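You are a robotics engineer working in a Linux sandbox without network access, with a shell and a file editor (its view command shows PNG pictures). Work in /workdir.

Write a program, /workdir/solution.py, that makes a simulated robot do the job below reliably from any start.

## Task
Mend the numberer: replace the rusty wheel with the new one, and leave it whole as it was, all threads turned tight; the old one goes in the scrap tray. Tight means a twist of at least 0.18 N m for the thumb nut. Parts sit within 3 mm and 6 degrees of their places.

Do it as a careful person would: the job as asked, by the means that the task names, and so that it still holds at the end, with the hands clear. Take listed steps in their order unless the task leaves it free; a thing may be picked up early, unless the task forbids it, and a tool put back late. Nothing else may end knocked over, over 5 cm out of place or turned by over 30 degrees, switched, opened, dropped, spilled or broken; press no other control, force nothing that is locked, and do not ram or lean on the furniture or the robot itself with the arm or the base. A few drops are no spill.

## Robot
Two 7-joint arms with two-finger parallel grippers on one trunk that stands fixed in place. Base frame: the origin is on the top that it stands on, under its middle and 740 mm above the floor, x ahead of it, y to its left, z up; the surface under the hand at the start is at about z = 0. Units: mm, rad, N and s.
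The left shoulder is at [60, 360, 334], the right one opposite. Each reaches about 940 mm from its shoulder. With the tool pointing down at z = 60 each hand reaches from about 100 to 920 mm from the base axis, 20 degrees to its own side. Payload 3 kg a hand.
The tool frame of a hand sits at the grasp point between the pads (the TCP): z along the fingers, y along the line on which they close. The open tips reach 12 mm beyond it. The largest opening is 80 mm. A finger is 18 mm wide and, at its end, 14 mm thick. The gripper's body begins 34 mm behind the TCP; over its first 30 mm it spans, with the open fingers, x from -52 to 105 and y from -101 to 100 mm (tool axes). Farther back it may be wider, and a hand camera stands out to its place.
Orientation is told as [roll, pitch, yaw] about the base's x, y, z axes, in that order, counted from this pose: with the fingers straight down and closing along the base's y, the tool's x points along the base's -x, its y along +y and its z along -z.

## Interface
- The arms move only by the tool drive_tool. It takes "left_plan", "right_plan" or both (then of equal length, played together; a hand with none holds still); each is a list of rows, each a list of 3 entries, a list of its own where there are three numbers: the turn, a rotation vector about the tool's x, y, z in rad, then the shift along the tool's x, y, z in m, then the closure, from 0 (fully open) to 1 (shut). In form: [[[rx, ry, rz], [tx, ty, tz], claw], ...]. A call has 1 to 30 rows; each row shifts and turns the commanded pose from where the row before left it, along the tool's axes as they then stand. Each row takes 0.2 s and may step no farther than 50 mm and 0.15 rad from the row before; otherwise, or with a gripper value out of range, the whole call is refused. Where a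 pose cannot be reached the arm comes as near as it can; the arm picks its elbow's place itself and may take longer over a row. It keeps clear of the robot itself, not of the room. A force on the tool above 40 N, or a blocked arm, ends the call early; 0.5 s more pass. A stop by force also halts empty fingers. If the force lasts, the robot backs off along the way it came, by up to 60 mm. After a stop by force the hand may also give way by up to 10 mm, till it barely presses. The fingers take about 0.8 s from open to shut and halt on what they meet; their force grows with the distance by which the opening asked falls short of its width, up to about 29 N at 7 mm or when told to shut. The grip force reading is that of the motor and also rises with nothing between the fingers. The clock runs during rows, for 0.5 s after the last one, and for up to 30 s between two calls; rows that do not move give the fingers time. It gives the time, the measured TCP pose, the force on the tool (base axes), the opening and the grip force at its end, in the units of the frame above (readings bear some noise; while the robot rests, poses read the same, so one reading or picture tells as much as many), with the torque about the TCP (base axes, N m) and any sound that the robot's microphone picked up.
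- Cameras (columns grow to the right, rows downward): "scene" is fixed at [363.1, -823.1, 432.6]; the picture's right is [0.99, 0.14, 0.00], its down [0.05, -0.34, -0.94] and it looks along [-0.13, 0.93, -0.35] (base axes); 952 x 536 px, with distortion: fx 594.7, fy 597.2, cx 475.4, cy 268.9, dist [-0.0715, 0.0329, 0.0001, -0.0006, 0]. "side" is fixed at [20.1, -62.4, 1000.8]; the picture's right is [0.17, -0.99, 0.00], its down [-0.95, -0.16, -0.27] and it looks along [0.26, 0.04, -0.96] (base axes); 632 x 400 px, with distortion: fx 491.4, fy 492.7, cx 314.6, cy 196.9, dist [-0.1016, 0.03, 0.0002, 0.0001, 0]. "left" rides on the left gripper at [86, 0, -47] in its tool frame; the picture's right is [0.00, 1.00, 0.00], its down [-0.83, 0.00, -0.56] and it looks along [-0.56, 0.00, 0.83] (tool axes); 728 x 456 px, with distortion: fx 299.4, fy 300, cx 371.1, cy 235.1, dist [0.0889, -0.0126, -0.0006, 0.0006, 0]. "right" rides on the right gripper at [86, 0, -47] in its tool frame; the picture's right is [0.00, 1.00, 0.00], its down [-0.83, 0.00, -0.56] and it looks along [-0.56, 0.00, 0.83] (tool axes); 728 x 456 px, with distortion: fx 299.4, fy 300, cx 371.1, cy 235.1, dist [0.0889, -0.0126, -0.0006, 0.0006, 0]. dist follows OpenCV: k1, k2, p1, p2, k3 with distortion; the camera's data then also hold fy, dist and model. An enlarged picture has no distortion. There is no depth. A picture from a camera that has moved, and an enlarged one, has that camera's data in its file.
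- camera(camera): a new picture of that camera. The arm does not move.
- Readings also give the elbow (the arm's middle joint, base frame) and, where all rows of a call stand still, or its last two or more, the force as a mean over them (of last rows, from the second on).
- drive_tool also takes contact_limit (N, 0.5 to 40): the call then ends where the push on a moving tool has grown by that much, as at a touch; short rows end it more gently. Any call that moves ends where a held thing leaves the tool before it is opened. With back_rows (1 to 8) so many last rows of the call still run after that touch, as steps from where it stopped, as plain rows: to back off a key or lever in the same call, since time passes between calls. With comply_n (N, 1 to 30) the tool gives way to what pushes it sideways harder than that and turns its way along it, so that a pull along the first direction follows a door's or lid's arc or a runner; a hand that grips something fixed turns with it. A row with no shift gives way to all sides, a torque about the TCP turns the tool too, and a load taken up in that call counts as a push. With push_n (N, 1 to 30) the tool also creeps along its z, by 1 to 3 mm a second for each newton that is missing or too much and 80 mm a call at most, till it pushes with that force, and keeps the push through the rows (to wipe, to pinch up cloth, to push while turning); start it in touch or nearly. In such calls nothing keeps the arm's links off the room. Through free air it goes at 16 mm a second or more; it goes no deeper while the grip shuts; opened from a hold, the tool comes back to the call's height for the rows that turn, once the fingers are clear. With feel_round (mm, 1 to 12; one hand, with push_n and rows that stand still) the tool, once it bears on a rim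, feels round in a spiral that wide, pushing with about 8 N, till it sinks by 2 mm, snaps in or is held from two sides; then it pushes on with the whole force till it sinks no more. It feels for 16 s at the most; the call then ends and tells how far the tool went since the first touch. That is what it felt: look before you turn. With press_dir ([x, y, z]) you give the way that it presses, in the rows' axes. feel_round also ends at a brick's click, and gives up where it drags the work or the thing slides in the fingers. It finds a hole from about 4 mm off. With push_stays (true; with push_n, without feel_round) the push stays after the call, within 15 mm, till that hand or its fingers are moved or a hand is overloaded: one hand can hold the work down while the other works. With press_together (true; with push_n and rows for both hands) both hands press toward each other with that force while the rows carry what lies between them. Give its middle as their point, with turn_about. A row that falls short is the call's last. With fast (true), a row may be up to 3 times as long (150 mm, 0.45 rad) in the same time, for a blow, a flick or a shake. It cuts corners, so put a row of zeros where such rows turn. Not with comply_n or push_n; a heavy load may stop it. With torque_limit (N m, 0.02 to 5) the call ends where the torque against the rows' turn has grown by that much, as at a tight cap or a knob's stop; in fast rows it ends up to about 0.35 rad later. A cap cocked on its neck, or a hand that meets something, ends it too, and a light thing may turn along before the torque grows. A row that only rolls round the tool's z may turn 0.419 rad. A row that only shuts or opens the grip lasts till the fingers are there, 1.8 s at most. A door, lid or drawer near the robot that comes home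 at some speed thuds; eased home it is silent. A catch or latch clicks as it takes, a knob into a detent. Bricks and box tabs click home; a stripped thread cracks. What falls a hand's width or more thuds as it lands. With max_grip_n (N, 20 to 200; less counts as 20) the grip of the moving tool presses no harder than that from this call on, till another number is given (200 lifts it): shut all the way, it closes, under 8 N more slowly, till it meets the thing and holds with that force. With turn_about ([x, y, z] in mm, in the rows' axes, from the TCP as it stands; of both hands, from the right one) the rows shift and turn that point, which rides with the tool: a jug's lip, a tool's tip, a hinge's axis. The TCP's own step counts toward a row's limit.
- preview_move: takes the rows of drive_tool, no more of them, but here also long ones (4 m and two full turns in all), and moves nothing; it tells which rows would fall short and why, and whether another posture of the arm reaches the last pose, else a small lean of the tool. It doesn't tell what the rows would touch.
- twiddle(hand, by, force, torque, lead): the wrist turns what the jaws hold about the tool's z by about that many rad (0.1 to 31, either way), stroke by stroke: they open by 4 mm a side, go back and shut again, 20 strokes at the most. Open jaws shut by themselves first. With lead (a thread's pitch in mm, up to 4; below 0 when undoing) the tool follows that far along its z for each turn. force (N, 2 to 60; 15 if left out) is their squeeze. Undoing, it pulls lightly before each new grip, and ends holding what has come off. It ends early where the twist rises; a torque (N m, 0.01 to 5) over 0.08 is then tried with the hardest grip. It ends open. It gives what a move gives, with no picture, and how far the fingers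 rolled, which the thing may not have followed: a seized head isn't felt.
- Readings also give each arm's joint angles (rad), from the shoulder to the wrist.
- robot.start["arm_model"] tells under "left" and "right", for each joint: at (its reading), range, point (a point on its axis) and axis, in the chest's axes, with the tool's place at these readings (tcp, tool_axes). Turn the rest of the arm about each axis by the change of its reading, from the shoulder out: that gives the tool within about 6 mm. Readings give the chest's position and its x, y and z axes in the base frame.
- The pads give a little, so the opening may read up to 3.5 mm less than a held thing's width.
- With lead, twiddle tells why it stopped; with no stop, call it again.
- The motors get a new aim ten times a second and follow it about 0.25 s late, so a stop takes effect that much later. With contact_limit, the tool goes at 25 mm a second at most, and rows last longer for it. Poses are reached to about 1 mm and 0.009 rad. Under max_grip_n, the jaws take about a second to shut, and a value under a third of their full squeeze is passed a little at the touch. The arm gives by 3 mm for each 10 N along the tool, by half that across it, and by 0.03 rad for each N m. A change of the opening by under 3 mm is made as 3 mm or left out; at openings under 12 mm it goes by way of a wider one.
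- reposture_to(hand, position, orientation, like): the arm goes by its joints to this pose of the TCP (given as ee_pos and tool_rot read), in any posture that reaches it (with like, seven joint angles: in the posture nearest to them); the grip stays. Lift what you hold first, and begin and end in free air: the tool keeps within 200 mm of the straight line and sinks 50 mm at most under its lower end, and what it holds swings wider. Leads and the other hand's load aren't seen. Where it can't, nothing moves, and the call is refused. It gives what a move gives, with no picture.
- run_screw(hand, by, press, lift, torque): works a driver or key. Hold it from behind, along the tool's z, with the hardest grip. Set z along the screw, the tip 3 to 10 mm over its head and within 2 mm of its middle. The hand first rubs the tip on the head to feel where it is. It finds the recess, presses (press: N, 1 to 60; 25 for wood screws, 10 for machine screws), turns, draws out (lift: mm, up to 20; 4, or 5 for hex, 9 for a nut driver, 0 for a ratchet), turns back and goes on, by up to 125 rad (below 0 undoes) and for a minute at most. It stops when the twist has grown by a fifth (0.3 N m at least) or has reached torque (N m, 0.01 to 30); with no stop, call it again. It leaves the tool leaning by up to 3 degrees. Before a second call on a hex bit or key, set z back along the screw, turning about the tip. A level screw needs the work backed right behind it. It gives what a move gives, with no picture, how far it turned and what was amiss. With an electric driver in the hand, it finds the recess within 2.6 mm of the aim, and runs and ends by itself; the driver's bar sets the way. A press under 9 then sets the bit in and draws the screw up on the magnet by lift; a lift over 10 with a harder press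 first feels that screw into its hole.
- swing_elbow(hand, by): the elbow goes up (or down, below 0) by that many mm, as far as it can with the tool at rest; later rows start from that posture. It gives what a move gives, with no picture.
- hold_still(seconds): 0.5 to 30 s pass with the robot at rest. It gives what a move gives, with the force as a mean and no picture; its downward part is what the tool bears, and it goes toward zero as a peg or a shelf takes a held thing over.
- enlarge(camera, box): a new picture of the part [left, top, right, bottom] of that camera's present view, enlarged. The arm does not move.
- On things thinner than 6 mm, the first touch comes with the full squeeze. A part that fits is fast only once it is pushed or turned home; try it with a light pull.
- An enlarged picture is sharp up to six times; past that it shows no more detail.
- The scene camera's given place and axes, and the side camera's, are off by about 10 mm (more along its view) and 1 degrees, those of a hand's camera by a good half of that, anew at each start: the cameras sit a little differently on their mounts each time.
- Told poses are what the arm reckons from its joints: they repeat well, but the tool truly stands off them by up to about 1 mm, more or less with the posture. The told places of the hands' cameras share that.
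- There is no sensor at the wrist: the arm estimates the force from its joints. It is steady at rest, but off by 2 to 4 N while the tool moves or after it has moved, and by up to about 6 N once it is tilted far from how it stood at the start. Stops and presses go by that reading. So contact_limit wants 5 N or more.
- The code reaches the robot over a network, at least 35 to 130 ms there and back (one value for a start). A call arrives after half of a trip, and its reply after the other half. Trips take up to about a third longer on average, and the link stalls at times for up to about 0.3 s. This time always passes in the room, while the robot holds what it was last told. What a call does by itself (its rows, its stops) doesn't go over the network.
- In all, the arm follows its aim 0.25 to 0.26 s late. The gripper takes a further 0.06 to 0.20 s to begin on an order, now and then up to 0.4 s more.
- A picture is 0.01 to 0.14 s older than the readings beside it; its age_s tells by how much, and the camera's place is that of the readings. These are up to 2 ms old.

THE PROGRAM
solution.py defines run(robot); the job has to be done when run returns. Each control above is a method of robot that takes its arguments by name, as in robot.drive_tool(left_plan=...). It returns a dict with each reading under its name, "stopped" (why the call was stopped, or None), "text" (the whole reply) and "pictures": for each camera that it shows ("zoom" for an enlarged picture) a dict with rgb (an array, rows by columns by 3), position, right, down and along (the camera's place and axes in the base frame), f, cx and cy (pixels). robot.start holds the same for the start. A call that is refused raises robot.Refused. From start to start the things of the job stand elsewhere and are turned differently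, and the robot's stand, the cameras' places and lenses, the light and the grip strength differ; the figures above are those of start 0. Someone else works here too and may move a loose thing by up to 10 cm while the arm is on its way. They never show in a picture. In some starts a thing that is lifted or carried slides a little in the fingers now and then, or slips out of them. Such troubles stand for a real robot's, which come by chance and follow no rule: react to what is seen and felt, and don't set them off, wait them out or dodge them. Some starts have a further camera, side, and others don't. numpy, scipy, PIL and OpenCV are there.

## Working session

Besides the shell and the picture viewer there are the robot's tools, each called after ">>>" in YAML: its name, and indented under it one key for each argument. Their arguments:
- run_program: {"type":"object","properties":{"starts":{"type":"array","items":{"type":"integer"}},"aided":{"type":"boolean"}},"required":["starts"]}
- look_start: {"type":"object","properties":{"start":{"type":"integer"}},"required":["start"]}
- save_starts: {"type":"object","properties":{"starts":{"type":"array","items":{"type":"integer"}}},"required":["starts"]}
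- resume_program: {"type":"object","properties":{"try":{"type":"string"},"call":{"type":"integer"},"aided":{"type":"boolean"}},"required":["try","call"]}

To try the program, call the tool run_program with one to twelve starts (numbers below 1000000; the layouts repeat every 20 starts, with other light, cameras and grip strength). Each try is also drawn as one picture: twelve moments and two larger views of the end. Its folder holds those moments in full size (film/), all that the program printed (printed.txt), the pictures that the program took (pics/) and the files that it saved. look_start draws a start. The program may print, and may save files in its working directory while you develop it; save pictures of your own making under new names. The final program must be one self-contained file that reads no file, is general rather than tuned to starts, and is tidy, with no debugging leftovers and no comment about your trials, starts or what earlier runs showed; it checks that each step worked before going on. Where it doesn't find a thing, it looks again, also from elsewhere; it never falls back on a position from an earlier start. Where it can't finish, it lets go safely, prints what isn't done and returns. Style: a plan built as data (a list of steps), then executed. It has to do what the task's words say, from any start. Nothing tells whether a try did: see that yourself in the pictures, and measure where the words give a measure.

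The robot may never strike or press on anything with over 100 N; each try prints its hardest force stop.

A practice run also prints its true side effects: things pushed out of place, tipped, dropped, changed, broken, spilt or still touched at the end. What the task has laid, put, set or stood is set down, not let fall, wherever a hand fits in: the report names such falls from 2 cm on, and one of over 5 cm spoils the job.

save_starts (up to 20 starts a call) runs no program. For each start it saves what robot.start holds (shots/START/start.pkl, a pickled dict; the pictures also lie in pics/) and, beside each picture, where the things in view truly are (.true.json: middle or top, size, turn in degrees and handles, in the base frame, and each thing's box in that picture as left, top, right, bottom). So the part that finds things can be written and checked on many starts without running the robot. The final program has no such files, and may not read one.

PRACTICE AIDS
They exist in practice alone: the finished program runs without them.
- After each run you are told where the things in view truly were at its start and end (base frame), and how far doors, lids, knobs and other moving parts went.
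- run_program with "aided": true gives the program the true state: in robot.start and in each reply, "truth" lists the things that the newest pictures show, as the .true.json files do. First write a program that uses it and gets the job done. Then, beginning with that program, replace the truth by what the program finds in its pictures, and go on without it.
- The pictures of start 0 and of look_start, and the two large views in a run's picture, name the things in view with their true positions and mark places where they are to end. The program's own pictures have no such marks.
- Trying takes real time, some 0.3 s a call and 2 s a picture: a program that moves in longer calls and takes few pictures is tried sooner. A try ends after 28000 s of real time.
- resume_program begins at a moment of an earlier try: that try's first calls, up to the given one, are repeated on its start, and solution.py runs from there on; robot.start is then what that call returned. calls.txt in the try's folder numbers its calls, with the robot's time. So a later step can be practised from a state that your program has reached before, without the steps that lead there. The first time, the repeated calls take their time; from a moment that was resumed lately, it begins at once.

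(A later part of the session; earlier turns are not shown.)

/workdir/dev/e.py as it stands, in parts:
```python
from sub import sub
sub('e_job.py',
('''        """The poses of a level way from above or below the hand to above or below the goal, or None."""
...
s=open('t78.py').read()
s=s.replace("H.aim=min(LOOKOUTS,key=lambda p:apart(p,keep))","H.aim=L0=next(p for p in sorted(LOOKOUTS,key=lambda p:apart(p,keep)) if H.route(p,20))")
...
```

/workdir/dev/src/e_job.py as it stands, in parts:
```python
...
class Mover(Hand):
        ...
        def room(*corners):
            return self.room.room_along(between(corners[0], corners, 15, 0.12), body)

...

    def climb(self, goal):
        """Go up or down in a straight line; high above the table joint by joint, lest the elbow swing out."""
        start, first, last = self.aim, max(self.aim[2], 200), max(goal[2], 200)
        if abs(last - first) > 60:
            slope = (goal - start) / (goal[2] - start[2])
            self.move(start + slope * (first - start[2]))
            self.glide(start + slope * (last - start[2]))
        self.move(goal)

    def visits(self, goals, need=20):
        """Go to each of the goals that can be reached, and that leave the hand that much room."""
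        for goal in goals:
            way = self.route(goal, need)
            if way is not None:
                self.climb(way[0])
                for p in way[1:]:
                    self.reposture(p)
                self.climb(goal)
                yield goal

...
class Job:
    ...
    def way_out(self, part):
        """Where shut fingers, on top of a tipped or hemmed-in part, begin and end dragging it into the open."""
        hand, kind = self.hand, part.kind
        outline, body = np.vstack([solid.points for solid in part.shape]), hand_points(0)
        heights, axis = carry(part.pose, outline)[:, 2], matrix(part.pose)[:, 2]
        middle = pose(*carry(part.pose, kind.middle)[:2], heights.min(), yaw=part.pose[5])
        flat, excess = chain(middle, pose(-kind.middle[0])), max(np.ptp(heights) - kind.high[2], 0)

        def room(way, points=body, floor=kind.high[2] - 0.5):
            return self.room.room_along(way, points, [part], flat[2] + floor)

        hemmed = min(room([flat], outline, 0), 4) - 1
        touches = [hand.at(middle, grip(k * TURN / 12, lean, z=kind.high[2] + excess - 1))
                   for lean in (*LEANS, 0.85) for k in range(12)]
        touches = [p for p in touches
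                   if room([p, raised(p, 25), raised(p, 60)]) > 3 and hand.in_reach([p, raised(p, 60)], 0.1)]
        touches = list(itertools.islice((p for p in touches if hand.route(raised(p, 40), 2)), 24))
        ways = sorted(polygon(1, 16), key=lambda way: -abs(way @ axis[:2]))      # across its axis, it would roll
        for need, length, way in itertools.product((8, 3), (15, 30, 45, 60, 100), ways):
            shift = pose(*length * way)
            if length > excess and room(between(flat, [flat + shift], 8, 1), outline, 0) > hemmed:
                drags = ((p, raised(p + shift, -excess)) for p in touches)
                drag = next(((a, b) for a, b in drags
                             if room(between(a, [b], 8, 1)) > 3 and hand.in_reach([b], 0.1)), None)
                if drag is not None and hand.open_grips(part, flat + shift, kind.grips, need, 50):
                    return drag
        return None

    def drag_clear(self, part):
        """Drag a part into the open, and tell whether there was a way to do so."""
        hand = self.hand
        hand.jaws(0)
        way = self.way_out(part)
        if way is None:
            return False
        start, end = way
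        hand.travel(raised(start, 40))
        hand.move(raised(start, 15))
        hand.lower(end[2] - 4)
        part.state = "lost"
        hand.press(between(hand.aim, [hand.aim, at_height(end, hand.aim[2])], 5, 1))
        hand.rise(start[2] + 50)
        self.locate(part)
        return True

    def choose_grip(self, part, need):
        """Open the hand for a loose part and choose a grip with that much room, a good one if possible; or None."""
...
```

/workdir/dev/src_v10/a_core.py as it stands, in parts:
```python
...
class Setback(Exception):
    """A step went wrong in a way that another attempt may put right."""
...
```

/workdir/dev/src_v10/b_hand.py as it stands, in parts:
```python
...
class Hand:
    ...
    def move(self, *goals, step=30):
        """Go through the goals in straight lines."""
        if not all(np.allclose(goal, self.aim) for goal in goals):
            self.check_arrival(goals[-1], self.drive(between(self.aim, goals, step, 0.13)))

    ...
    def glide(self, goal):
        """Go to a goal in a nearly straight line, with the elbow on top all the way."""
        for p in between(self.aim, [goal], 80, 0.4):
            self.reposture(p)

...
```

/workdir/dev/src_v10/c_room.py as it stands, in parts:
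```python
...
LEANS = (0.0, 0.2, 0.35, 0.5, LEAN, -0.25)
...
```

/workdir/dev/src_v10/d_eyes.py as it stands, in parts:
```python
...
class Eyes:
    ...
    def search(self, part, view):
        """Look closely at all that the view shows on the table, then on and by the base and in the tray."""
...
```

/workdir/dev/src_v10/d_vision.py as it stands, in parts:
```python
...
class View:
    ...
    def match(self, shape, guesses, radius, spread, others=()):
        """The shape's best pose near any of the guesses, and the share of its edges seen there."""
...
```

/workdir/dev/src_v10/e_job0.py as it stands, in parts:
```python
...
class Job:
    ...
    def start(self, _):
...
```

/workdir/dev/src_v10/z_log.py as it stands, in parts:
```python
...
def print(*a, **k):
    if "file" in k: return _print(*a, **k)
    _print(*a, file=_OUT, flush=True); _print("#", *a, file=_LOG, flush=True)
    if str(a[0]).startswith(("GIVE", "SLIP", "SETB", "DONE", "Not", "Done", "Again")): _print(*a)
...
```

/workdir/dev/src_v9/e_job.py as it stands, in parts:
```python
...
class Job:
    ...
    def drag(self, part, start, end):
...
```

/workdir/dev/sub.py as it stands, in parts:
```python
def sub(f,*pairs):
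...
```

>>> run_program:
  starts: [12,32,15]
  aided: true

```text
start 12: the program ran to its end; ended at 1464 s after 771 calls; force stops 5, the hardest at 40 N; side effects: none; picture: runs/054_start12/film.png
truly, at the start (base frame, mm): wheel middle [285.0, -25.0, 36.0], turned -90.0 degrees; wheel middle [285.0, -25.0, 48.0], turned -90.0 degrees; wheel middle [150.0, -210.0, 6.0], turned 15.0 degrees; wheel middle [285.0, -25.0, 72.0], turned -90.0 degrees; wheel middle [285.0, -25.0, 84.0], turned -90.0 degrees; brass bridge middle [306.0, -25.0, 96.0], turned -90.0 degrees; thumb nut middle [285.0, -25.0, 108.0], turned -90.0 degrees; rusty wheel middle [285.0, -25.0, 60.0], turned -90.0 degrees; scrap tray top [413.0, 299.0, 4.0], turned -102.0 degrees; numberer leaflet middle [511.0, -110.0, 133.0], turned -77.0 degrees; scrap tray middle [413.0, 299.0, 16.0], turned -102.0 degrees
truly, at the end (base frame, mm): wheel middle [285.0, -25.0, 36.0], turned -90.0 degrees; wheel middle [285.0, -25.0, 48.0], turned -90.0 degrees; wheel middle [150.0, -210.0, 6.0], turned 15.0 degrees; wheel middle [230.0, -164.0, 6.0], turned 113.0 degrees; wheel middle [286.0, -350.0, 6.0], turned 54.0 degrees; brass bridge middle [360.0, -276.0, 5.0], turned -90.0 degrees; thumb nut middle [360.0, -176.0, 9.0], turned -72.0 degrees; rusty wheel middle [285.0, -25.0, 60.0], turned -90.0 degrees; scrap tray top [413.0, 299.0, 4.0], turned -102.0 degrees; numberer leaflet middle [511.0, -110.0, 133.0], turned -77.0 degrees
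Again: tilt wheel 5 [307.3  -86.13  10.28   0.56  -0.18   0.27]
Again, as a move was stopped.
Again: tilt wheel 5 [ 307.61 -109.47    0.      0.     -0.      0.3 ]
Again: tilt wheel 4 [340.07 297.85  22.41   1.56  -0.33  -1.67]
Again: tilt bridge [264.51 -78.2    0.     0.    -0.    -1.18]
Again, as there is no room to take the bridge.
Again: tilt bridge [ 171.07 -107.04    0.      0.     -0.      5.51]
Again: tilt thumb nut [302.75 -89.95   0.     0.     0.     0.06]
Done

start 32: the program ran to its end; ended at 1445 s after 722 calls; force stops 0; side effects: none; picture: runs/054_start32/film.png
truly, at the start (base frame, mm): wheel middle [285.0, -25.0, 36.0], turned -90.0 degrees; wheel middle [285.0, -25.0, 48.0], turned -90.0 degrees; wheel middle [150.0, -210.0, 6.0], turned 15.0 degrees; wheel middle [285.0, -25.0, 72.0], turned -90.0 degrees; wheel middle [285.0, -25.0, 84.0], turned -90.0 degrees; brass bridge middle [306.0, -25.0, 96.0], turned -90.0 degrees; thumb nut middle [285.0, -25.0, 108.0], turned -90.0 degrees; rusty wheel middle [285.0, -25.0, 60.0], turned -90.0 degrees; scrap tray top [413.0, 299.0, 4.0], turned -102.0 degrees; numberer leaflet middle [511.0, -110.0, 133.0], turned -77.0 degrees; scrap tray middle [413.0, 299.0, 16.0], turned -102.0 degrees
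truly, at the end (base frame, mm): wheel middle [285.0, -25.0, 36.0], turned -90.0 degrees; wheel middle [285.0, -25.0, 48.0], turned -90.0 degrees; wheel middle [150.0, -210.0, 6.0], turned 15.0 degrees; wheel middle [219.0, -170.0, 6.0], turned 105.0 degrees; wheel middle [285.0, -351.0, 6.0], turned 54.0 degrees; brass bridge middle [360.0, -276.0, 5.0], turned 54.0 degrees; thumb nut middle [361.0, -176.0, 9.0], turned 171.0 degrees; rusty wheel middle [285.0, -25.0, 60.0], turned -90.0 degrees; scrap tray top [413.0, 299.0, 4.0], turned -102.0 degrees; numberer leaflet middle [511.0, -110.0, 133.0], turned -77.0 degrees
Again: tilt wheel 5 [304.85 -85.78   9.54  -0.01   0.58  -1.59]
Again: tilt wheel 4 [318.68 298.4    0.    -0.     0.     0.27]
Again: tilt bridge [263.07 -76.86   0.     0.     0.    -1.21]
Again: tilt thumb nut [302.27 -84.55   3.59   0.     0.53  -1.72]
Done

start 15: the program ran to its end; ended at 986 s after 558 calls; force stops 1, the hardest at 40 N; side effects: none; picture: runs/054_start15/film.png
truly, at the start (base frame, mm): wheel middle [385.0, -25.0, 36.0], turned -90.0 degrees; wheel middle [385.0, -25.0, 48.0], turned -90.0 degrees; wheel middle [288.0, -171.0, 6.0], turned -156.0 degrees; wheel middle [385.0, -25.0, 72.0], turned -90.0 degrees; wheel middle [385.0, -25.0, 84.0], turned -90.0 degrees; brass bridge middle [406.0, -25.0, 96.0], turned -90.0 degrees; thumb nut middle [385.0, -25.0, 108.0], turned -90.0 degrees; rusty wheel middle [385.0, -25.0, 60.0], turned -90.0 degrees; scrap tray top [323.0, 166.0, 4.0], turned -105.0 degrees; numberer leaflet middle [658.0, -46.0, 133.0], turned -96.0 degrees
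truly, at the end (base frame, mm): wheel middle [385.0, -25.0, 36.0], turned -90.0 degrees; wheel middle [385.0, -25.0, 48.0], turned -90.0 degrees; wheel middle [288.0, -171.0, 6.0], turned -156.0 degrees; wheel middle [184.0, -124.0, 6.0], turned 54.0 degrees; wheel middle [384.0, -275.0, 6.0], turned 126.0 degrees; brass bridge middle [434.0, -175.0, 5.0], turned -90.0 degrees; thumb nut middle [287.0, -78.0, 9.0], turned -110.0 degrees; rusty wheel middle [385.0, -25.0, 60.0], turned -90.0 degrees; scrap tray top [321.0, 178.0, 4.0], turned -102.0 degrees; scrap tray middle [321.0, 178.0, 16.0], turned -102.0 degrees; numberer leaflet middle [658.0, -46.0, 133.0], turned -96.0 degrees
Again: tilt wheel 5 [407.97 -85.86  12.17   0.59  -0.18   0.26]
Again: tilt wheel 4 [405.58 133.78   0.    -0.     0.    -0.04]
Again, as something lies under the wheel 4.
Again: tilt wheel 4 [405.57 134.22   0.    -0.     0.    -0.04]
Again: tilt bridge [371.84  61.78   5.37   0.03  -0.33  -1.57]
Again, as the bridge lies tipped.
Again: tilt bridge [331.4   35.88  16.2   -0.01   0.3    1.57]
Again: tilt thumb nut [369.8  -80.99  10.93   0.97  -0.02  -0.09]
Done
```

```bash
cd /workdir/runs; for s in 12 15; do echo == $s; grep -n -B3 -A1 "passed its limit" 054_start$s/moves.txt | sed 's/ E \[.*Q \[[^]]*\]//' | cut -c1-250; done; grep -v "^   pic" 054_start12/out.txt | sed -n 38,110p | cut -c1-150
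```

```text
== 12
313-511.4 drive [] [ 308.17 -102.29   64.81    0.      0.     -3.88] err [-0.17  0.39  0.29] [ 0. -2. -2.] F [0.4, 2.6, 1.3] w 0.0   
314-512.2 drive [] [ 308.17 -102.29   39.81    0.      0.     -3.88] err [ 0.13  0.59 -0.21] [ 0. -2. -2.] F [-0.8, 1.2, 1.1] w 0.0   
315-515.0 drive ['contact_limit'] [ 308.17 -102.29   24.31    0.      0.     -3.88] err [ 0.43 -0.11 -0.01] [ 0. -2. -2.] F [1.3, 3.5, 1.3] w 0.0 stopped in row 10 (left hand): the force on the tool changed by as much as was asked; the commanded pose
316:516.2 drive ['push_n', 'press_dir'] [ 307.8  -104.5    24.3     0.      0.     -3.88] err [0. 0. 0.] [0. 0. 0.] F [0.1, 1.7, 0.6] w 6.3 stopped in row 4 (left hand): the force on the tool passed its limit at 40 N (the readings are from after the 
317-518.1 drive [] [ 307.8  -104.5    74.81    0.      0.     -3.88] err [ 0.4  -0.2  -0.31] [0. 0. 0.] F [1.8, 0.1, 1.5] w 0.0   
--
355-564.5 drive [] [ 308.36 -103.94   64.8     0.      0.     -3.88] err [ 0.24 -0.36 -0.1 ] [ 0. -2.  1.] F [0.0, 0.6, 2.6] w 0.0   
356-565.2 drive [] [ 308.36 -103.94   39.8     0.      0.     -3.88] err [-0.16 -0.46  0.7 ] [0. 0. 1.] F [-1.2, 1.3, 1.6] w 0.0   
357-568.0 drive ['contact_limit'] [ 308.36 -103.94   24.22    0.      0.     -3.88] err [ 0.04 -0.36 -0.02] [0. 0. 1.] F [-1.4, 3.3, 3.2] w 0.0 stopped in row 10 (left hand): the force on the tool changed by as much as was asked; the commanded pose n
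358:569.5 drive ['push_n', 'press_dir'] [ 304.   -113.3    24.3     0.      0.     -3.88] err [0. 0. 0.] [0. 0. 0.] F [1.1, 0.8, 1.9] w 0.0 stopped in row 5 (left hand): the force on the tool passed its limit at 40 N (the readings are from after the 
359-571.4 drive [] [ 304.   -113.3    74.8     0.      0.     -3.88] err [ 1.3 -0.4 -0.3] [-2.  0.  1.] F [0.1, 1.4, -0.6] w 0.0   
--
386-599.3 reposture [] [ 307.61 -109.48  333.33    0.      0.     -1.27] err [ 0.19 -0.42  0.27] [-0. -1. -0.] F [-0.9, 1.1, 1.1] w 58.1   
387-600.2 reposture [] [ 307.61 -109.48  266.67    0.      0.     -1.27] err [ 0.09 -0.12  0.63] [-0. -1. -0.] F [1.7, 3.2, 1.4] w 58.1   
388-601.2 reposture [] [ 307.61 -109.48  200.      0.      0.     -1.27] err [-0.31 -0.02  0.  ] [-0. -1. -0.] F [2.8, 0.8, 1.2] w 58.1   
389:603.2 drive [] [ 308.1  -109.5    57.3     0.      0.01   -1.27] err [0. 0. 0.] [0. 0. 0.] F [-0.4, 1.7, 5.2] w 58.1 stopped in row 6 (left hand): the force on the tool passed its limit at 40 N (the readings are from after the stop); the commande
390-# Again, as a move was stopped.
--
408-623.9 drive [] [ 307.61 -109.48   64.81    0.      0.     -4.41] err [-0.31 -0.32 -0.21] [ 2.  2. -1.] F [-0.6, 2.8, 2.4] w 0.0   
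409-624.7 drive [] [ 307.61 -109.48   39.81    0.      0.     -4.41] err [ 0.09 -0.22 -0.61] [2. 3. 1.] F [0.4, 4.1, 1.7] w 0.0   
410-627.5 drive ['contact_limit'] [ 307.61 -109.48   24.22    0.      0.     -4.41] err [ 0.09 -0.22 -0.02] [0. 3. 1.] F [0.4, 2.5, 0.9] w 0.0 stopped in row 10 (left hand): the force on the tool changed by as much as was asked; the commanded pose no
411:628.8 drive ['push_n', 'press_dir'] [ 307.9  -118.1    24.2     0.      0.     -4.41] err [0. 0. 0.] [0. 0. 0.] F [-2.5, 3.5, 3.0] w 0.0 stopped in row 4 (left hand): the force on the tool passed its limit at 40 N (the readings are from after the
412-630.6 drive [] [ 307.9  -118.1    74.81    0.      0.     -4.41] err [ 0.2   0.6  -0.51] [0. 2. 0.] F [-0.9, 2.4, -1.8] w 0.0   
--
580-822.1 drive [] [312.3  282.86  66.78   0.     0.35   0.52] err [-0.6   0.44  0.02] [-0.  3. -1.] F [0.2, 2.8, 2.7] w 0.0   
581-822.8 drive [] [312.3  282.86  41.78   0.     0.35   0.52] err [0.2  0.14 0.52] [-0.  1.  1.] F [0.0, 3.0, 3.2] w 0.0   
582-825.4 drive ['contact_limit'] [312.3  282.86  26.68   0.     0.35   0.52] err [-0.    0.14  0.02] [-0. -1.  1.] F [1.6, 0.3, 3.2] w 0.0 stopped in row 10 (left hand): the force on the tool changed by as much as was asked; the commanded pose now l
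583:827.0 drive ['push_n', 'press_dir'] [316.5  272.8   26.7    0.     0.35   0.52] err [0. 0. 0.] [0. 0. 0.] F [1.6, 0.3, 1.3] w 0.0 stopped in row 5 (left hand): the force on the tool passed its limit at 40 N (the readings are from after the stop);
584-828.8 drive [] [316.5  272.8   76.78   0.     0.35   0.52] err [-0.7   0.   -0.38] [0. 0. 0.] F [0.1, 2.0, -0.5] w 0.0   
== 15
254-456.6 drive [] [407.96 -89.3   85.     0.     0.    -4.45] err [ 0.44 -0.3  -0.5 ] [-2. -2.  3.] F [-1.1, -0.5, 0.2] w 0.0   
255-457.4 drive [] [407.96 -89.3   60.     0.     0.    -4.45] err [ 0.14 -0.8  -0.1 ] [-4. -2.  1.] F [-1.0, -0.5, -0.8] w 0.0   
256-462.0 drive ['contact_limit'] [407.96 -89.3   20.2    0.     0.    -4.45] err [ 0.44 -0.4   1.  ] [-2. -4.  1.] F [-0.1, 1.1, 3.7] w 0.0   
257:464.0 drive ['push_n', 'press_dir'] [ 399.7  -109.3    13.1    -0.     -0.     -4.45] err [0. 0. 0.] [0. 0. 0.] F [0.7, -0.6, 1.0] w 0.0 stopped in row 8 (left hand): the force on the tool passed its limit at 40 N (the readings are from after the
258-466.4 drive [] [ 399.7  -109.3    95.     -0.     -0.     -4.45] err [0.2 0.4 0. ] [0. 0. 0.] F [-0.2, -0.1, -1.4] w 0.0   
STEP park ('wheel 4', 'held', '') 366.9
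   in_hand True [-0.39 -0.39  0.18 -0.77  0.42  0.28] 
   fit [184.47 125.37   0.13   0.    -0.    -1.26] 0.92  from [185.   125.     0.    -1.26]
STEP pick ('wheel 5', 'loose', '') 381.1
   fit [309.49 149.85  -0.18  -0.     0.     2.51] 0.92  from [309.58 150.01   0.     2.52]
STEP locate ('wheel 5', 'lost', '') 410.4
    find_tray [413.63 301.45   0.     0.     0.     1.36]
   fit [306.36 -91.26   0.     0.     0.     0.25] 0.37  from [ 309. -108.    0.    0.]
    fit_tipped (array([307.3 , -86.13,  10.28,   0.56,  -0.18,   0.27]), np.float64(0.90560233290357))
Again: tilt wheel 5 [307.3  -86.13  10.28   0.56  -0.18   0.27]
STEP pick ('wheel 5', 'loose', 'unread') 421.8
STEP drag_clear ('wheel 5', 'loose', 'unread') 429.5
STEP locate ('wheel 5', 'lost', 'unread') 462.9
    find_tray None
   fit [ 308.17 -102.29    0.05    0.     -0.      0.31] 0.94  from [ 309. -111.    0.    0.]
    drag_clear True
STEP drag_clear ('wheel 5', 'loose', 'unread') 486.9
STEP locate ('wheel 5', 'lost', 'unread') 518.1
    find_tray [413.64 301.57   0.     0.     0.     1.36]
   fit [ 308.36 -103.95    0.08   -0.      0.      0.31] 0.92  from [ 309. -111.    0.    0.]
    drag_clear True
STEP drag_clear ('wheel 5', 'loose', 'unread') 539.7
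STEP locate ('wheel 5', 'lost', 'unread') 571.4
    find_tray None
   fit [ 307.61 -109.47    0.06    0.     -0.      0.3 ] 0.94  from [ 309. -114.    0.    0.]
    drag_clear True
Again, as a move was stopped.
STEP back_off 603.2
STEP locate ('wheel 5', 'loose', 'unread') 607.7
Again: tilt wheel 5 [ 307.61 -109.47    0.      0.     -0.      0.3 ]
STEP pick ('wheel 5', 'loose', 'unread') 607.7
STEP drag_clear ('wheel 5', 'loose', 'unread') 608.9
STEP locate ('wheel 5', 'lost', 'unread') 630.6
    find_tray None
   fit [ 308.2  -115.3     0.06    0.     -0.      0.3 ] 0.95  from [ 312. -117.    0.    0.]
    drag_clear True
   fit [ 307.58 -115.16   -0.03    0.     -0.      0.31] 0.87  from [ 308.2 -115.3    0.     0.3]
STEP park ('wheel 5', 'held', 'unread') 673.8
   digits 0 0 [0. 0.]
   in_hand True [ 0.16 -0.   -0.1   0.07 -0.04  0.02] unread
   fit [ 285.62 -349.71   -0.11   -0.      0.      2.52] 0.92  from [ 285.   -350.      0.      2.51]
STEP pick ('wheel 4', 'loose', '') 691.8
   fit [184.64 125.55   0.19   0.    -0.    -1.26] 0.95  from [184.47 125.37   0.    -1.26]
STEP locate ('wheel 4', 'lost', '') 722.2
   fit [283.74 -24.37  57.04  -0.    -0.05  -3.17] 0.0  from [284.94 -24.95  66.    -3.14]
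   fit [279.64 -23.56  94.18   0.    -0.05  -2.93] 0.32  from [284.94 -24.95  90.    -3.14]
    find_tray None
   fit [346.56 324.36  -0.01  -0.     0.     0.2 ] 0.2  from [336. 303.   0.   0.]
    fit_tipped (array([340.07, 297.85,  22.41,   1.56,  -0.33,  -1.67]), np.float64(0.8106088642123769))
Again: tilt wheel 4 [340.07 297.85  22.41   1.56  -0.33  -1.67]
STEP pick ('wheel 4', 'loose', 'unread') 736.2
STEP drag_clear ('wheel 4', 'loose', 'unread') 743.8
STEP locate ('wheel 4', 'lost', 'unread') 766.7
    find_tray [415.11 299.88   0.     0.    -0.     1.35]
   fit [306.46 286.83  -0.03  -0.    -0.     0.52] 0.94 OVER from [306. 288.   0.   0.]
    drag_clear True
STEP drag_clear ('wheel 4', 'loose', 'unread') 779.6
STEP locate ('wheel 4', 'lost', 'unread') 796.7
    find_tray [414.05 300.03   0.     0.     0.     1.36]
   fit [310.93 282.07  -0.01   0.     0.     0.52] 0.92 OVER from [309. 282.   0.   0.]
    drag_clear True
STEP drag_clear ('wheel 4', 'loose', 'unread') 808.7
STEP locate ('wheel 4', 'lost', 'unread') 828.8
    find_tray [414.3  300.13   0.     0.     0.     1.36]
   fit [311.82 279.65  -0.01   0.    -0.     0.52] 0.92 OVER from [312. 282.   0.   0.]
    drag_clear True
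   fit [310.47 279.29  -0.26   0.     0.     0.51] 0.88 OVER from [311.82 279.65   0.     0.52]
STEP park ('wheel 4', 'held', 'unread') 856.4
   in_hand True [-0.49  0.39  0.32 -0.05 -0.13  0.02] unread
   fit [ 259.66 -149.64   -0.19    0.      0.     -2.52] 0.87 OVER from [ 260.   -150.      0.     -2.51]
STEP pick ('bridge', 'loose', '') 888.1
   fit [ 338.5  -275.39   -0.54   -0.      0.     -0.  ] 0.88  from [ 338.51 -275.49    0.     -0.  ]
STEP locate ('bridge', 'lost', '') 916.7
```

```bash
cd /workdir/runs; cat > ../dev/t85.py <<'E'
import glob,re,numpy as np
def arr(s): return np.array([float(x) for x in s.split()])
for f in sorted(glob.glob('/workdir/runs/*/moves.txt')):
    L=open(f).read().split('\n'); last=None
    for i,l in enumerate(L):
        if re.match(r"# STEP drag(_clear)? ",l):
            name=l.split("'")[1]
            def fitpos(rng):
                for j in rng:
                    m=re.search(r"fit \[([^]]*)\] ([\d.]+)",L[j]) or re.search(r"fit_tipped \(array\(\[([^]]*)\]\), np.float64\(([\d.]+)",L[j])
                    if m and float(m[2])>.65: return arr(m[1].replace(',',' '))
            before=fitpos(range(i,max(i-200,0),-1))
            for j in range(i+1,min(i+60,len(L))):
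                if L[j].startswith('# STEP'): break
                if "'push_n', 'press_dir']" in L[j]:
                    a=arr(re.findall(r"\[([-\d. ]+)\]",L[j-1])[0]); b=arr(re.findall(r"\[([-\d. ]+)\]",L[j])[0])
                    after=fitpos(range(j,min(j+120,len(L))))
                    print(f.split('/')[3],name.ljust(10),'tilt %.2f'%np.hypot(*before[3:5]) if before is not None else None,'lean %.2f'%a[4],'z %.1f->%.1f'%(a[2],b[2]),'hand',(b-a)[:2].round(),'part',None if after is None or before is None else (after-before)[:2].round(),'STOP40' if 'passed its' in L[j] else '', 'dir-yaw %.0f'%np.degrees((np.arctan2(*(b-a)[1::-1])-a[5]+np.pi)%(2*np.pi)-np.pi))
                    break
E
python ../dev/t85.py
```

```text
032_start43 new wheel  tilt 0.00 lean 0.00 z 24.3->24.3 hand [ 0. 30.] part [  34. -247.]  dir-yaw -128
034_start55 wheel 3    tilt 0.00 lean 0.20 z 29.8->29.8 hand [  0. -30.] part [ 15. -44.]  dir-yaw 32
034_start55 wheel 3    tilt 0.00 lean 0.20 z 29.8->29.8 hand [ -6. -14.] part [ 15. -44.]  dir-yaw 8
034_start56 wheel 3    tilt 0.00 lean 0.20 z 29.9->29.9 hand [-11. -28.] part [ -9. -24.]  dir-yaw -16
034_start72 wheel 3    tilt 0.00 lean 0.20 z 30.0->30.0 hand [-11. -28.] part [-11. -25.]  dir-yaw 165
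034_start72 wheel 3    tilt 0.00 lean 0.20 z 30.1->30.1 hand [  6. -14.] part [  6. -12.]  dir-yaw 29
034_start72 wheel 3    tilt 0.00 lean 0.20 z 30.0->30.0 hand [  6. -14.] part [  5. -11.]  dir-yaw -149
034_start72 wheel 3    tilt 0.00 lean 0.20 z 29.9->29.9 hand [  6. -14.] part [  5. -12.]  dir-yaw -149
034_start72 wheel 3    tilt 0.00 lean 0.20 z 29.8->29.8 hand [ -6. -14.] part [ -5. -12.]  dir-yaw 166
034_start72 wheel 3    tilt 0.00 lean 0.20 z 29.9->29.9 hand [  6. -14.] part [  6. -13.]  dir-yaw 29
034_start72 wheel 3    tilt 0.00 lean 0.20 z 29.9->29.9 hand [  6. -14.] part [  5. -12.]  dir-yaw -150
034_start72 wheel 3    tilt 0.00 lean 0.20 z 29.9->29.9 hand [ -6. -14.] part [ -7. -14.]  dir-yaw 15
034_start72 wheel 3    tilt 0.00 lean 0.20 z 30.2->30.2 hand [ -6. -14.] part [ -6. -14.]  dir-yaw 14
035_start57 bridge     tilt 0.00 lean 0.00 z 21.2->21.2 hand [-21. -21.] part [-20. -21.]  dir-yaw 100
039_start0 wheel 5    tilt 0.00 lean 0.00 z 41.9->41.9 hand [  0. -45.] part [ 123. -252.]  dir-yaw 166
039_start0 wheel 5    tilt 0.00 lean 0.00 z 24.4->24.3 hand [-11. -25.] part [ -5. -15.] STOP40 dir-yaw 109
039_start14 wheel 5    tilt 0.00 lean 0.00 z 41.7->41.7 hand [  0. -45.] part [ 148. -142.]  dir-yaw 165
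039_start14 bridge     tilt 0.00 lean 0.00 z 36.8->36.8 hand [14.  6.] part [14.  6.]  dir-yaw 107
039_start14 bridge     None lean 0.00 z 37.5->37.5 hand [17. 42.] part None  dir-yaw 170
039_start5 wheel 5    tilt 0.00 lean 0.00 z 41.5->24.4 hand [ -0. -29.] part [ 148. -151.] STOP40 dir-yaw 164
039_start5 wheel 5    tilt 0.00 lean 0.20 z 25.8->25.8 hand [-11. -28.] part [ -8. -21.]  dir-yaw -71
039_start5 bridge     tilt 0.00 lean 0.00 z 36.7->36.7 hand [14.  6.] part [  3. 338.]  dir-yaw 111
039_start5 bridge     tilt 0.00 lean 0.00 z 35.2->35.2 hand [-11.  28.] part [  3. 338.]  dir-yaw -158
039_start5 thumb nut  tilt 0.00 lean 0.35 z 37.3->37.3 hand [ 11. -28.] part None  dir-yaw -24
039_start5 thumb nut  tilt 0.00 lean 0.35 z 37.5->37.5 hand [ 11. -28.] part None  dir-yaw -27
039_start5 thumb nut  tilt 0.00 lean 0.35 z 37.3->37.3 hand [ 11. -28.] part None  dir-yaw -27
039_start5 thumb nut  tilt 0.00 lean 0.35 z 31.7->31.7 hand [  0. -30.] part [-54. 101.]  dir-yaw -50
039_start5 thumb nut  tilt 0.00 lean 0.50 z 32.1->32.1 hand [ -6. -14.] part [-54. 101.]  dir-yaw 11
039_start5 thumb nut  tilt 0.00 lean 0.50 z 32.2->32.2 hand [ -6. -14.] part [-54. 101.]  dir-yaw 10
039_start8 wheel 5    tilt 0.00 lean 0.00 z 43.5->43.5 hand [ 42. -42.] part [  55. -251.]  dir-yaw -146
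040_start0 wheel 5    tilt 0.64 lean 0.00 z 43.9->43.9 hand [  0. -45.] part [ -0. -20.]  dir-yaw 150
040_start0 wheel 5    tilt 0.00 lean 0.00 z 24.3->24.5 hand [ 1. -4.] part [ 1. -3.] STOP40 dir-yaw 146
040_start0 wheel 5    tilt 0.00 lean 0.20 z 26.0->26.0 hand [-21. -21.] part [-14. -17.]  dir-yaw -3
040_start0 wheel 4    tilt 1.61 lean 0.00 z 57.1->57.1 hand [ 42. -17.] part [22. -4.]  dir-yaw -176
040_start0 bridge     tilt 0.00 lean 0.35 z 38.8->38.8 hand [17. 42.] part [2. 6.]  dir-yaw 61
040_start0 bridge     tilt 0.00 lean 0.00 z 36.5->35.0 hand [6. 6.] part [5. 6.] STOP40 dir-yaw 134
040_start0 bridge     tilt 0.00 lean 0.00 z 35.1->35.1 hand [11. 11.] part [5. 4.]  dir-yaw 135
040_start0 bridge     tilt 0.00 lean 0.20 z 37.9->37.9 hand [ 6. 14.] part [2. 4.]  dir-yaw -144
040_start14 wheel 5    tilt 0.53 lean 0.20 z 40.4->40.4 hand [  0. -30.] part [  1. -17.]  dir-yaw -46
040_start14 wheel 5    tilt 0.00 lean 0.00 z 24.2->24.1 hand [ 1. -2.] part [ 1. -1.] STOP40 dir-yaw -162
040_start14 wheel 5    tilt 0.00 lean 0.00 z 24.3->24.1 hand [ 6. -4.] part [ 5. -4.] STOP40 dir-yaw -140
040_start14 bridge     tilt 0.11 lean 0.00 z 36.8->36.8 hand [14.  6.] part [15.  3.]  dir-yaw 107
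040_start14 bridge     tilt 0.13 lean 0.00 z 36.1->36.1 hand [-11.  11.] part [-10.  11.]  dir-yaw -136
040_start14 bridge     tilt 0.26 lean 0.00 z 33.9->33.9 hand [ 0. 30.] part [ 1. 11.]  dir-yaw 180
040_start14 thumb nut  tilt 1.00 lean 0.35 z 48.5->48.5 hand [  0. -15.] part [  3. -43.]  dir-yaw 61
040_start5 wheel 5    tilt 0.55 lean 0.00 z 41.5->41.5 hand [  0. -45.] part [  1. -25.]  dir-yaw 149
040_start5 bridge     tilt 0.30 lean 0.00 z 37.5->37.5 hand [ 0. 30.] part [ 3. 10.]  dir-yaw -179
040_start5 bridge     tilt 0.35 lean 0.00 z 35.8->35.8 hand [-28.  11.] part [-30.  15.]  dir-yaw -114
040_start5 thumb nut  tilt 0.69 lean 0.00 z 39.9->39.9 hand [-11. -28.] part [-5. -9.]  dir-yaw -167
040_start5 thumb nut  tilt 1.65 lean 0.00 z 42.2->42.2 hand [ -6. -14.] part [ -2. -28.]  dir-yaw -159
042_start88 wheel 5    tilt 1.61 lean 0.20 z 58.5->58.5 hand [-32.  32.] part [-25.  24.]  dir-yaw -96
052_start7 bridge     tilt 0.00 lean 0.00 z 21.4->21.4 hand [ 11. -11.] part [ 10. -12.]  dir-yaw 45
053_start1 thumb nut  tilt 1.60 lean 0.00 z 40.3->40.3 hand [ 0. 30.] part [ 2. 23.]  dir-yaw -144
053_start12 wheel 5    tilt 0.60 lean 0.20 z 41.6->41.6 hand [  0. -45.] part [  1. -17.]  dir-yaw -41
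053_start12 wheel 5    tilt 0.00 lean 0.00 z 24.2->24.3 hand [ 1. -2.] part [ 1. -1.] STOP40 dir-yaw 151
053_start12 wheel 5    tilt 0.00 lean 0.20 z 25.8->25.8 hand [-11. -28.] part [ -6. -19.]  dir-yaw -70
053_start8 wheel 5    tilt 0.61 lean 0.50 z 40.2->40.2 hand [60.  0.] part [59. -6.]  dir-yaw 76
053_start8 wheel 5    tilt 0.52 lean 0.00 z 40.5->40.5 hand [21. 21.] part [16. 13.]  dir-yaw 135
053_start8 wheel 5    tilt 0.47 lean 0.00 z 24.2->24.2 hand [ 8. -1.] part [12. -3.] STOP40 dir-yaw -8
053_start8 bridge     tilt 0.33 lean 0.20 z 40.5->40.5 hand [ 0. 30.] part [-1. 23.]  dir-yaw 150
053_start8 bridge     tilt 1.56 lean 0.00 z 42.2->42.2 hand [  0. -30.] part [  0. -16.]  dir-yaw -84
053_start8 thumb nut  tilt 0.92 lean 0.35 z 45.4->45.4 hand [ 0. 45.] part [-3. 32.]  dir-yaw 33
054_start12 wheel 5    tilt 0.59 lean 0.00 z 42.4->42.4 hand [  0. -45.] part [  1. -16.]  dir-yaw 165
054_start12 wheel 5    tilt 0.00 lean 0.00 z 24.3->24.3 hand [-0. -2.] part [ 0. -2.] STOP40 dir-yaw 123
054_start12 wheel 5    tilt 0.00 lean 0.00 z 24.2->24.3 hand [-4. -9.] part [-1. -6.] STOP40 dir-yaw 107
054_start12 wheel 5    tilt 0.00 lean 0.00 z 24.2->24.2 hand [ 0. -9.] part [ 1. -6.] STOP40 dir-yaw 165
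054_start12 wheel 4    tilt 1.59 lean 0.20 z 58.5->58.5 hand [-32. -32.] part [-34. -11.]  dir-yaw -70
054_start12 wheel 4    tilt 0.00 lean 0.35 z 26.5->26.5 hand [ 11. -11.] part [ 4. -5.]  dir-yaw -75
054_start12 wheel 4    tilt 0.00 lean 0.35 z 26.7->26.7 hand [  4. -10.] part [ 1. -2.] STOP40 dir-yaw -97
054_start12 bridge     tilt 0.00 lean 0.35 z 38.8->38.8 hand [-92. -38.] part [-54. -60.]  dir-yaw -90
054_start12 bridge     tilt 0.16 lean 0.00 z 29.7->29.7 hand [-15.   0.] part [ 83. 121.]  dir-yaw -165
054_start12 thumb nut  tilt 0.16 lean 0.50 z 31.8->31.8 hand [ 21. -21.] part [ 18. -21.]  dir-yaw 72
054_start15 wheel 5    tilt 0.62 lean 0.00 z 20.2->13.1 hand [ -8. -20.] part [-52. -59.] STOP40 dir-yaw 143
054_start15 bridge     tilt 0.33 lean 0.20 z 39.2->39.2 hand [-42.  17.] part [-40.  21.]  dir-yaw 97
054_start15 bridge     tilt 0.30 lean 0.20 z 37.0->37.0 hand [-28. -11.] part [-1. 46.]  dir-yaw -68
054_start15 thumb nut  tilt 0.97 lean 0.20 z 48.0->48.0 hand [  0. -15.] part [ -1. -39.]  dir-yaw 65
054_start32 wheel 5    tilt 0.58 lean 0.00 z 41.9->41.9 hand [  0. -45.] part [  0. -15.]  dir-yaw 151
054_start32 wheel 5    tilt 0.00 lean 0.00 z 24.0->24.0 hand [  0. -30.] part [  1. -28.]  dir-yaw 131
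054_start32 bridge     tilt 0.00 lean 0.20 z 38.1->38.1 hand [-92. -38.] part [-81. -29.]  dir-yaw -88
054_start32 bridge     tilt 3.10 lean 0.00 z 30.0->30.0 hand [-6. 14.] part [-4.  7.]  dir-yaw 110
054_start32 thumb nut  tilt 0.53 lean 0.35 z 37.7->37.7 hand [ 21. -21.] part [  3. -12.]  dir-yaw -7
054_start32 thumb nut  tilt 1.63 lean 0.00 z 40.3->40.3 hand [ 11. -11.] part [-3. -0.]  dir-yaw -158
054_start32 thumb nut  tilt 1.63 lean 0.00 z 40.6->40.6 hand [ 11. -11.] part [ 15. -31.]  dir-yaw -156
```

```bash
cd /workdir/dev; python - <<'E'
from sub import sub
sub('e_job.py',
("for lean in (*LEANS, 0.85) for k in range(12)]","for lean in (*LEANS[1:], 0.85, 0) for k in range(12)]       # flat tips catch on a wheel's hub"),
('''    def climb(self, goal):''','''    def climb(self, goal, step=30):'''),
('''            self.glide(start + slope * (last - start[2]))
        self.move(goal)''','''            self.glide(start + slope * (last - start[2]))
        self.move(goal, step=step)'''),
('''        """Go to each of the goals that can be reached, and that leave the hand that much room."""''',
 '''        """Go to each of the goals that can be reached and leave the hand that much room; slowly, if none."""'''),
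("                self.climb(goal)\n","                self.climb(goal, 30 if need > 0 else 4)\n"),
('''        hand = self.hand
        for _ in range(3):
            chosen = self.choose_grip(part, 3)
            if chosen is not None or not self.drag_clear(part):
                break
        chosen = self.choose_grip(part, -3) if chosen is None else chosen
        if chosen is None:
''','''        hand = self.hand
        for need in (3, 3, 3, 3, 3, -3):
            chosen = self.choose_grip(part, need)
            if chosen is not None:
                break
        if chosen is None:
'''))
E
grep -n "def pick" -A22 src/e_job.py
```

```text
260:    def pick(self, part):
261-        """Pick up a loose part, if need be after dragging it clear."""
262-        hand = self.hand
263-        for need in (3, 3, 3, 3, 3, -3):
264-            chosen = self.choose_grip(part, need)
265-            if chosen is not None:
266-                break
267-        if chosen is None:
268-            part.state = "lost"
269-            raise Setback(f"there is no room to take the {part.name}")
270-        hand.travel(raised(hand.at(part.pose, chosen), 35), need=-3)
271-        self.confirm(part, part.pose)
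272-        if not is_level(part.pose):
273-            raise Setback(f"the {part.name} lies tipped")
274-        hand.close_on(part, chosen)
275-        hand.move(raised(hand.aim, 40), step=12)
276-
277-    def lift_off(self, part):
278-        hand, grip = self.hand, part.kind.seat_grips[0]
279-        hover = at_height(hand.at(part.pose, grip), 150)
280-        hand.jaws(part.kind.opening)
281-        hand.travel(hover)
282-        hand.close_on(part, grip)
```

```bash
cd /workdir/dev; python - <<'E'
from sub import sub
sub('e_job.py',
(('''        hand = self.hand
        for need in (3, 3, 3, 3, 3, -3):''','''            part.state = "lost"
            raise Setback(f"there is no room'''),
'''        hand, need, drags = self.hand, 3, 0
        chosen = self.choose_grip(part, need)
        while chosen is None and drags < 4 and self.drag_clear(part):
            chosen, drags = self.choose_grip(part, need), drags + 1
        if chosen is None:
            need = -3                # the room's boxes are a little larger than the things in them
            chosen = self.choose_grip(part, need)
        if chosen is None:
'''),
("35), need=-3)","35), need=need)"))
E
./build.sh; grep -n "def pick" -A20 src/e_job.py; (OMP_NUM_THREADS=1 timeout 550 python mock.py 0 0 1 > o1.txt 2>&1 &  OMP_NUM_THREADS=1 timeout 550 python mock.py 2 0 1 > o2.txt 2>&1 & wait); tail -5 o1.txt o2.txt;  ./build.sh z_log.py y_tip.py
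```

```text
1686 /workdir/solution.py
260:    def pick(self, part):
261-        """Pick up a loose part, if need be after dragging it clear."""
262-        hand, need, drags = self.hand, 3, 0
263-        chosen = self.choose_grip(part, need)
264-        while chosen is None and drags < 4 and self.drag_clear(part):
265-            chosen, drags = self.choose_grip(part, need), drags + 1
266-        if chosen is None:
267-            need = -3                # the room's boxes are a little larger than the things in them
268-            chosen = self.choose_grip(part, need)
269-        if chosen is None:
270-            part.state = "lost"
271-            raise Setback(f"there is no room to take the {part.name}")
272-        hand.travel(raised(hand.at(part.pose, chosen), 35), need=need)
273-        self.confirm(part, part.pose)
274-        if not is_level(part.pose):
275-            raise Setback(f"the {part.name} lies tipped")
276-        hand.close_on(part, chosen)
277-        hand.move(raised(hand.aim, 40), step=12)
278-
279-    def lift_off(self, part):
280-        hand, grip = self.hand, part.kind.seat_grips[0]
1772 /workdir/solution.py
tail: option used in invalid context -- 5
```

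>>> run_program:
  starts: [12,0,14,5]
  aided: true

```text
start 12: the program ran to its end; ended at 1337 s after 760 calls; force stops 0; side effects: none; picture: runs/055_start12/film.png
truly, at the start (base frame, mm): wheel middle [285.0, -25.0, 36.0], turned -90.0 degrees; wheel middle [285.0, -25.0, 48.0], turned -90.0 degrees; wheel middle [150.0, -210.0, 6.0], turned 15.0 degrees; wheel middle [285.0, -25.0, 72.0], turned -90.0 degrees; wheel middle [285.0, -25.0, 84.0], turned -90.0 degrees; brass bridge middle [306.0, -25.0, 96.0], turned -90.0 degrees; thumb nut middle [285.0, -25.0, 108.0], turned -90.0 degrees; rusty wheel middle [285.0, -25.0, 60.0], turned -90.0 degrees; scrap tray top [413.0, 299.0, 4.0], turned -102.0 degrees; numberer leaflet middle [511.0, -110.0, 133.0], turned -77.0 degrees; scrap tray middle [413.0, 299.0, 16.0], turned -102.0 degrees
truly, at the end (base frame, mm): wheel middle [285.0, -25.0, 36.0], turned -90.0 degrees; wheel middle [285.0, -25.0, 48.0], turned -90.0 degrees; wheel middle [150.0, -210.0, 6.0], turned 15.0 degrees; wheel middle [257.0, -161.0, 6.0], turned 17.0 degrees; wheel middle [285.0, -350.0, 6.0], turned 54.0 degrees; brass bridge middle [260.0, -116.0, 21.0], turned -161.0 degrees; thumb nut middle [335.0, -175.0, 9.0], turned -92.0 degrees; rusty wheel middle [285.0, -25.0, 60.0], turned -90.0 degrees; scrap tray top [413.0, 299.0, 4.0], turned -102.0 degrees; numberer leaflet middle [511.0, -110.0, 133.0], turned -77.0 degrees
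Again: tilt wheel 5 [305.4  -87.03   8.05   0.54  -0.17   0.27]
Again: tilt wheel 4 [330.6  265.37  22.27   1.58  -0.31  -1.97]
Again: tilt bridge [264.59 -74.21  16.39   0.09   0.16  -1.19]
Again, as there is no room to take the bridge.
Again: tilt bridge [264.59  12.14   8.48   0.45  -0.03  -0.01]
Again, as there is no room to take the bridge.
Again: tilt bridge [ 250.22 -102.82    0.     -0.      0.     -1.19]
Again, as the bridge is not where it was.
Again: tilt bridge [ 250.1  -102.71    0.     -0.      0.     -1.19]
Again, as the bridge is not where it was.
Again: tilt bridge [ 250.01 -102.12    0.     -0.     -0.     -1.19]
Again, as the bridge is not where it was.
Again: tilt bridge [ 249.74 -102.15    0.     -0.      0.     -1.19]
Again, as the bridge is not where it was.
Again: tilt bridge [ 249.84 -102.62    0.      0.      0.     -1.19]
Again, as the bridge is not where it was.
Again: tilt bridge [ 249.55 -102.38    0.      0.      0.     -1.19]
Again, as the bridge is not where it was.
Again: tilt bridge [ 250.08 -102.34    0.     -0.     -0.     -1.19]
Again, as the bridge is not where it was.
Again: tilt bridge [ 249.83 -102.27    0.     -0.     -0.      5.09]
Again, as the bridge is not where it was.
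Again: tilt bridge [ 250.07 -102.24    0.     -0.     -0.     -1.19]
Again, as the bridge is not where it was.
Again: tilt bridge [ 249.84 -102.27    0.      0.      0.     -1.19]
Again, as the bridge is not where it was.
Not done, as the bridge is not where it was: lean; lean

start 0: the program ran to its end; ended at 1188 s after 679 calls; force stops 0; side effects: none; picture: runs/055_start0/film.png
truly, at the start (base frame, mm): wheel middle [285.0, -75.0, 36.0], turned -90.0 degrees; wheel middle [285.0, -75.0, 48.0], turned -90.0 degrees; wheel middle [285.0, 45.0, 6.0], turned 158.0 degrees; wheel middle [285.0, -75.0, 72.0], turned -90.0 degrees; wheel middle [285.0, -75.0, 84.0], turned -90.0 degrees; brass bridge middle [306.0, -75.0, 96.0], turned -90.0 degrees; thumb nut middle [285.0, -75.0, 108.0], turned -90.0 degrees; rusty wheel middle [285.0, -75.0, 60.0], turned -90.0 degrees; scrap tray top [368.0, 188.0, 4.0], turned -61.0 degrees; numberer leaflet middle [553.0, -175.0, 133.0], turned -91.0 degrees; scrap tray middle [368.0, 188.0, 16.0], turned -61.0 degrees
truly, at the end (base frame, mm): 
Again: tilt wheel 5 [ 307.05 -135.67    8.4    -0.      0.59   -1.57]
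Again: tilt wheel 4 [447.56 182.6   21.77   1.58  -0.29   1.79]
Again: tilt bridge [304.36  13.12  13.79   0.03  -0.11  -1.59]
Again, as the bridge is not where it was.
Again: tilt bridge [358.31  38.26   0.     0.     0.    -1.81]
Again: tilt thumb nut [266.97   9.46   0.    -0.    -0.     0.01]
Again, as the thumb nut is not where it was.
Again: tilt thumb nut [267.62   9.67   0.    -0.    -0.    -0.04]
Again, as the thumb nut is not where it was.
Again: tilt thumb nut [267.05  12.93   0.    -0.     0.    -0.05]
Done

start 14: the program ran to its end; ended at 1017 s after 535 calls; force stops 1, the hardest at 40 N; side effects: none; picture: runs/055_start14/film.png
truly, at the start (base frame, mm): wheel middle [385.0, -25.0, 36.0], turned -90.0 degrees; wheel middle [385.0, -25.0, 48.0], turned -90.0 degrees; wheel middle [271.0, -181.0, 6.0], turned 59.0 degrees; wheel middle [385.0, -25.0, 72.0], turned -90.0 degrees; wheel middle [385.0, -25.0, 84.0], turned -90.0 degrees; brass bridge middle [406.0, -25.0, 96.0], turned -90.0 degrees; thumb nut middle [385.0, -25.0, 108.0], turned -90.0 degrees; rusty wheel middle [385.0, -25.0, 60.0], turned -90.0 degrees; scrap tray top [330.0, 210.0, 4.0], turned -85.0 degrees; numberer leaflet middle [638.0, -17.0, 133.0], turned -100.0 degrees
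truly, at the end (base frame, mm): 
Again: tilt wheel 5 [404.7  -89.08  11.38   0.52  -0.17   0.28]
Again: tilt wheel 4 [432.65 176.65   0.    -0.     0.    -0.02]
Again: tilt bridge [370.21  63.37   5.78   0.04  -0.33  -1.56]
Again: tilt thumb nut [364.3  -99.85  15.38   1.6   -0.01   0.36]
Done

start 5: the program ran to its end; ended at 958 s after 517 calls; force stops 1, the hardest at 40 N; side effects: none; picture: runs/055_start5/film.png
truly, at the start (base frame, mm): wheel middle [385.0, -75.0, 36.0], turned -90.0 degrees; wheel middle [385.0, -75.0, 48.0], turned -90.0 degrees; wheel middle [229.0, -129.0, 6.0], turned 16.0 degrees; wheel middle [385.0, -75.0, 72.0], turned -90.0 degrees; wheel middle [385.0, -75.0, 84.0], turned -90.0 degrees; brass bridge middle [406.0, -75.0, 96.0], turned -90.0 degrees; thumb nut middle [385.0, -75.0, 108.0], turned -90.0 degrees; rusty wheel middle [385.0, -75.0, 60.0], turned -90.0 degrees; scrap tray top [486.0, 193.0, 4.0], turned -53.0 degrees; numberer leaflet middle [660.0, -145.0, 133.0], turned -93.0 degrees; scrap tray middle [486.0, 193.0, 16.0], turned -53.0 degrees
truly, at the end (base frame, mm): 
Again: tilt wheel 5 [ 406.2  -139.91    9.01    0.01    0.52   -1.56]
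Again: tilt wheel 4 [429.29 156.95  21.65   1.56  -0.32  -1.08]
Again: tilt bridge [370.   -29.81   5.31  -0.03  -0.11   1.58]
Again, as a move was stopped.
Again: tilt bridge [380.83  -8.83   0.    -0.    -0.     1.61]
Again: tilt thumb nut [372.07 -19.38  10.13   1.01  -0.    -3.2 ]
Done
```

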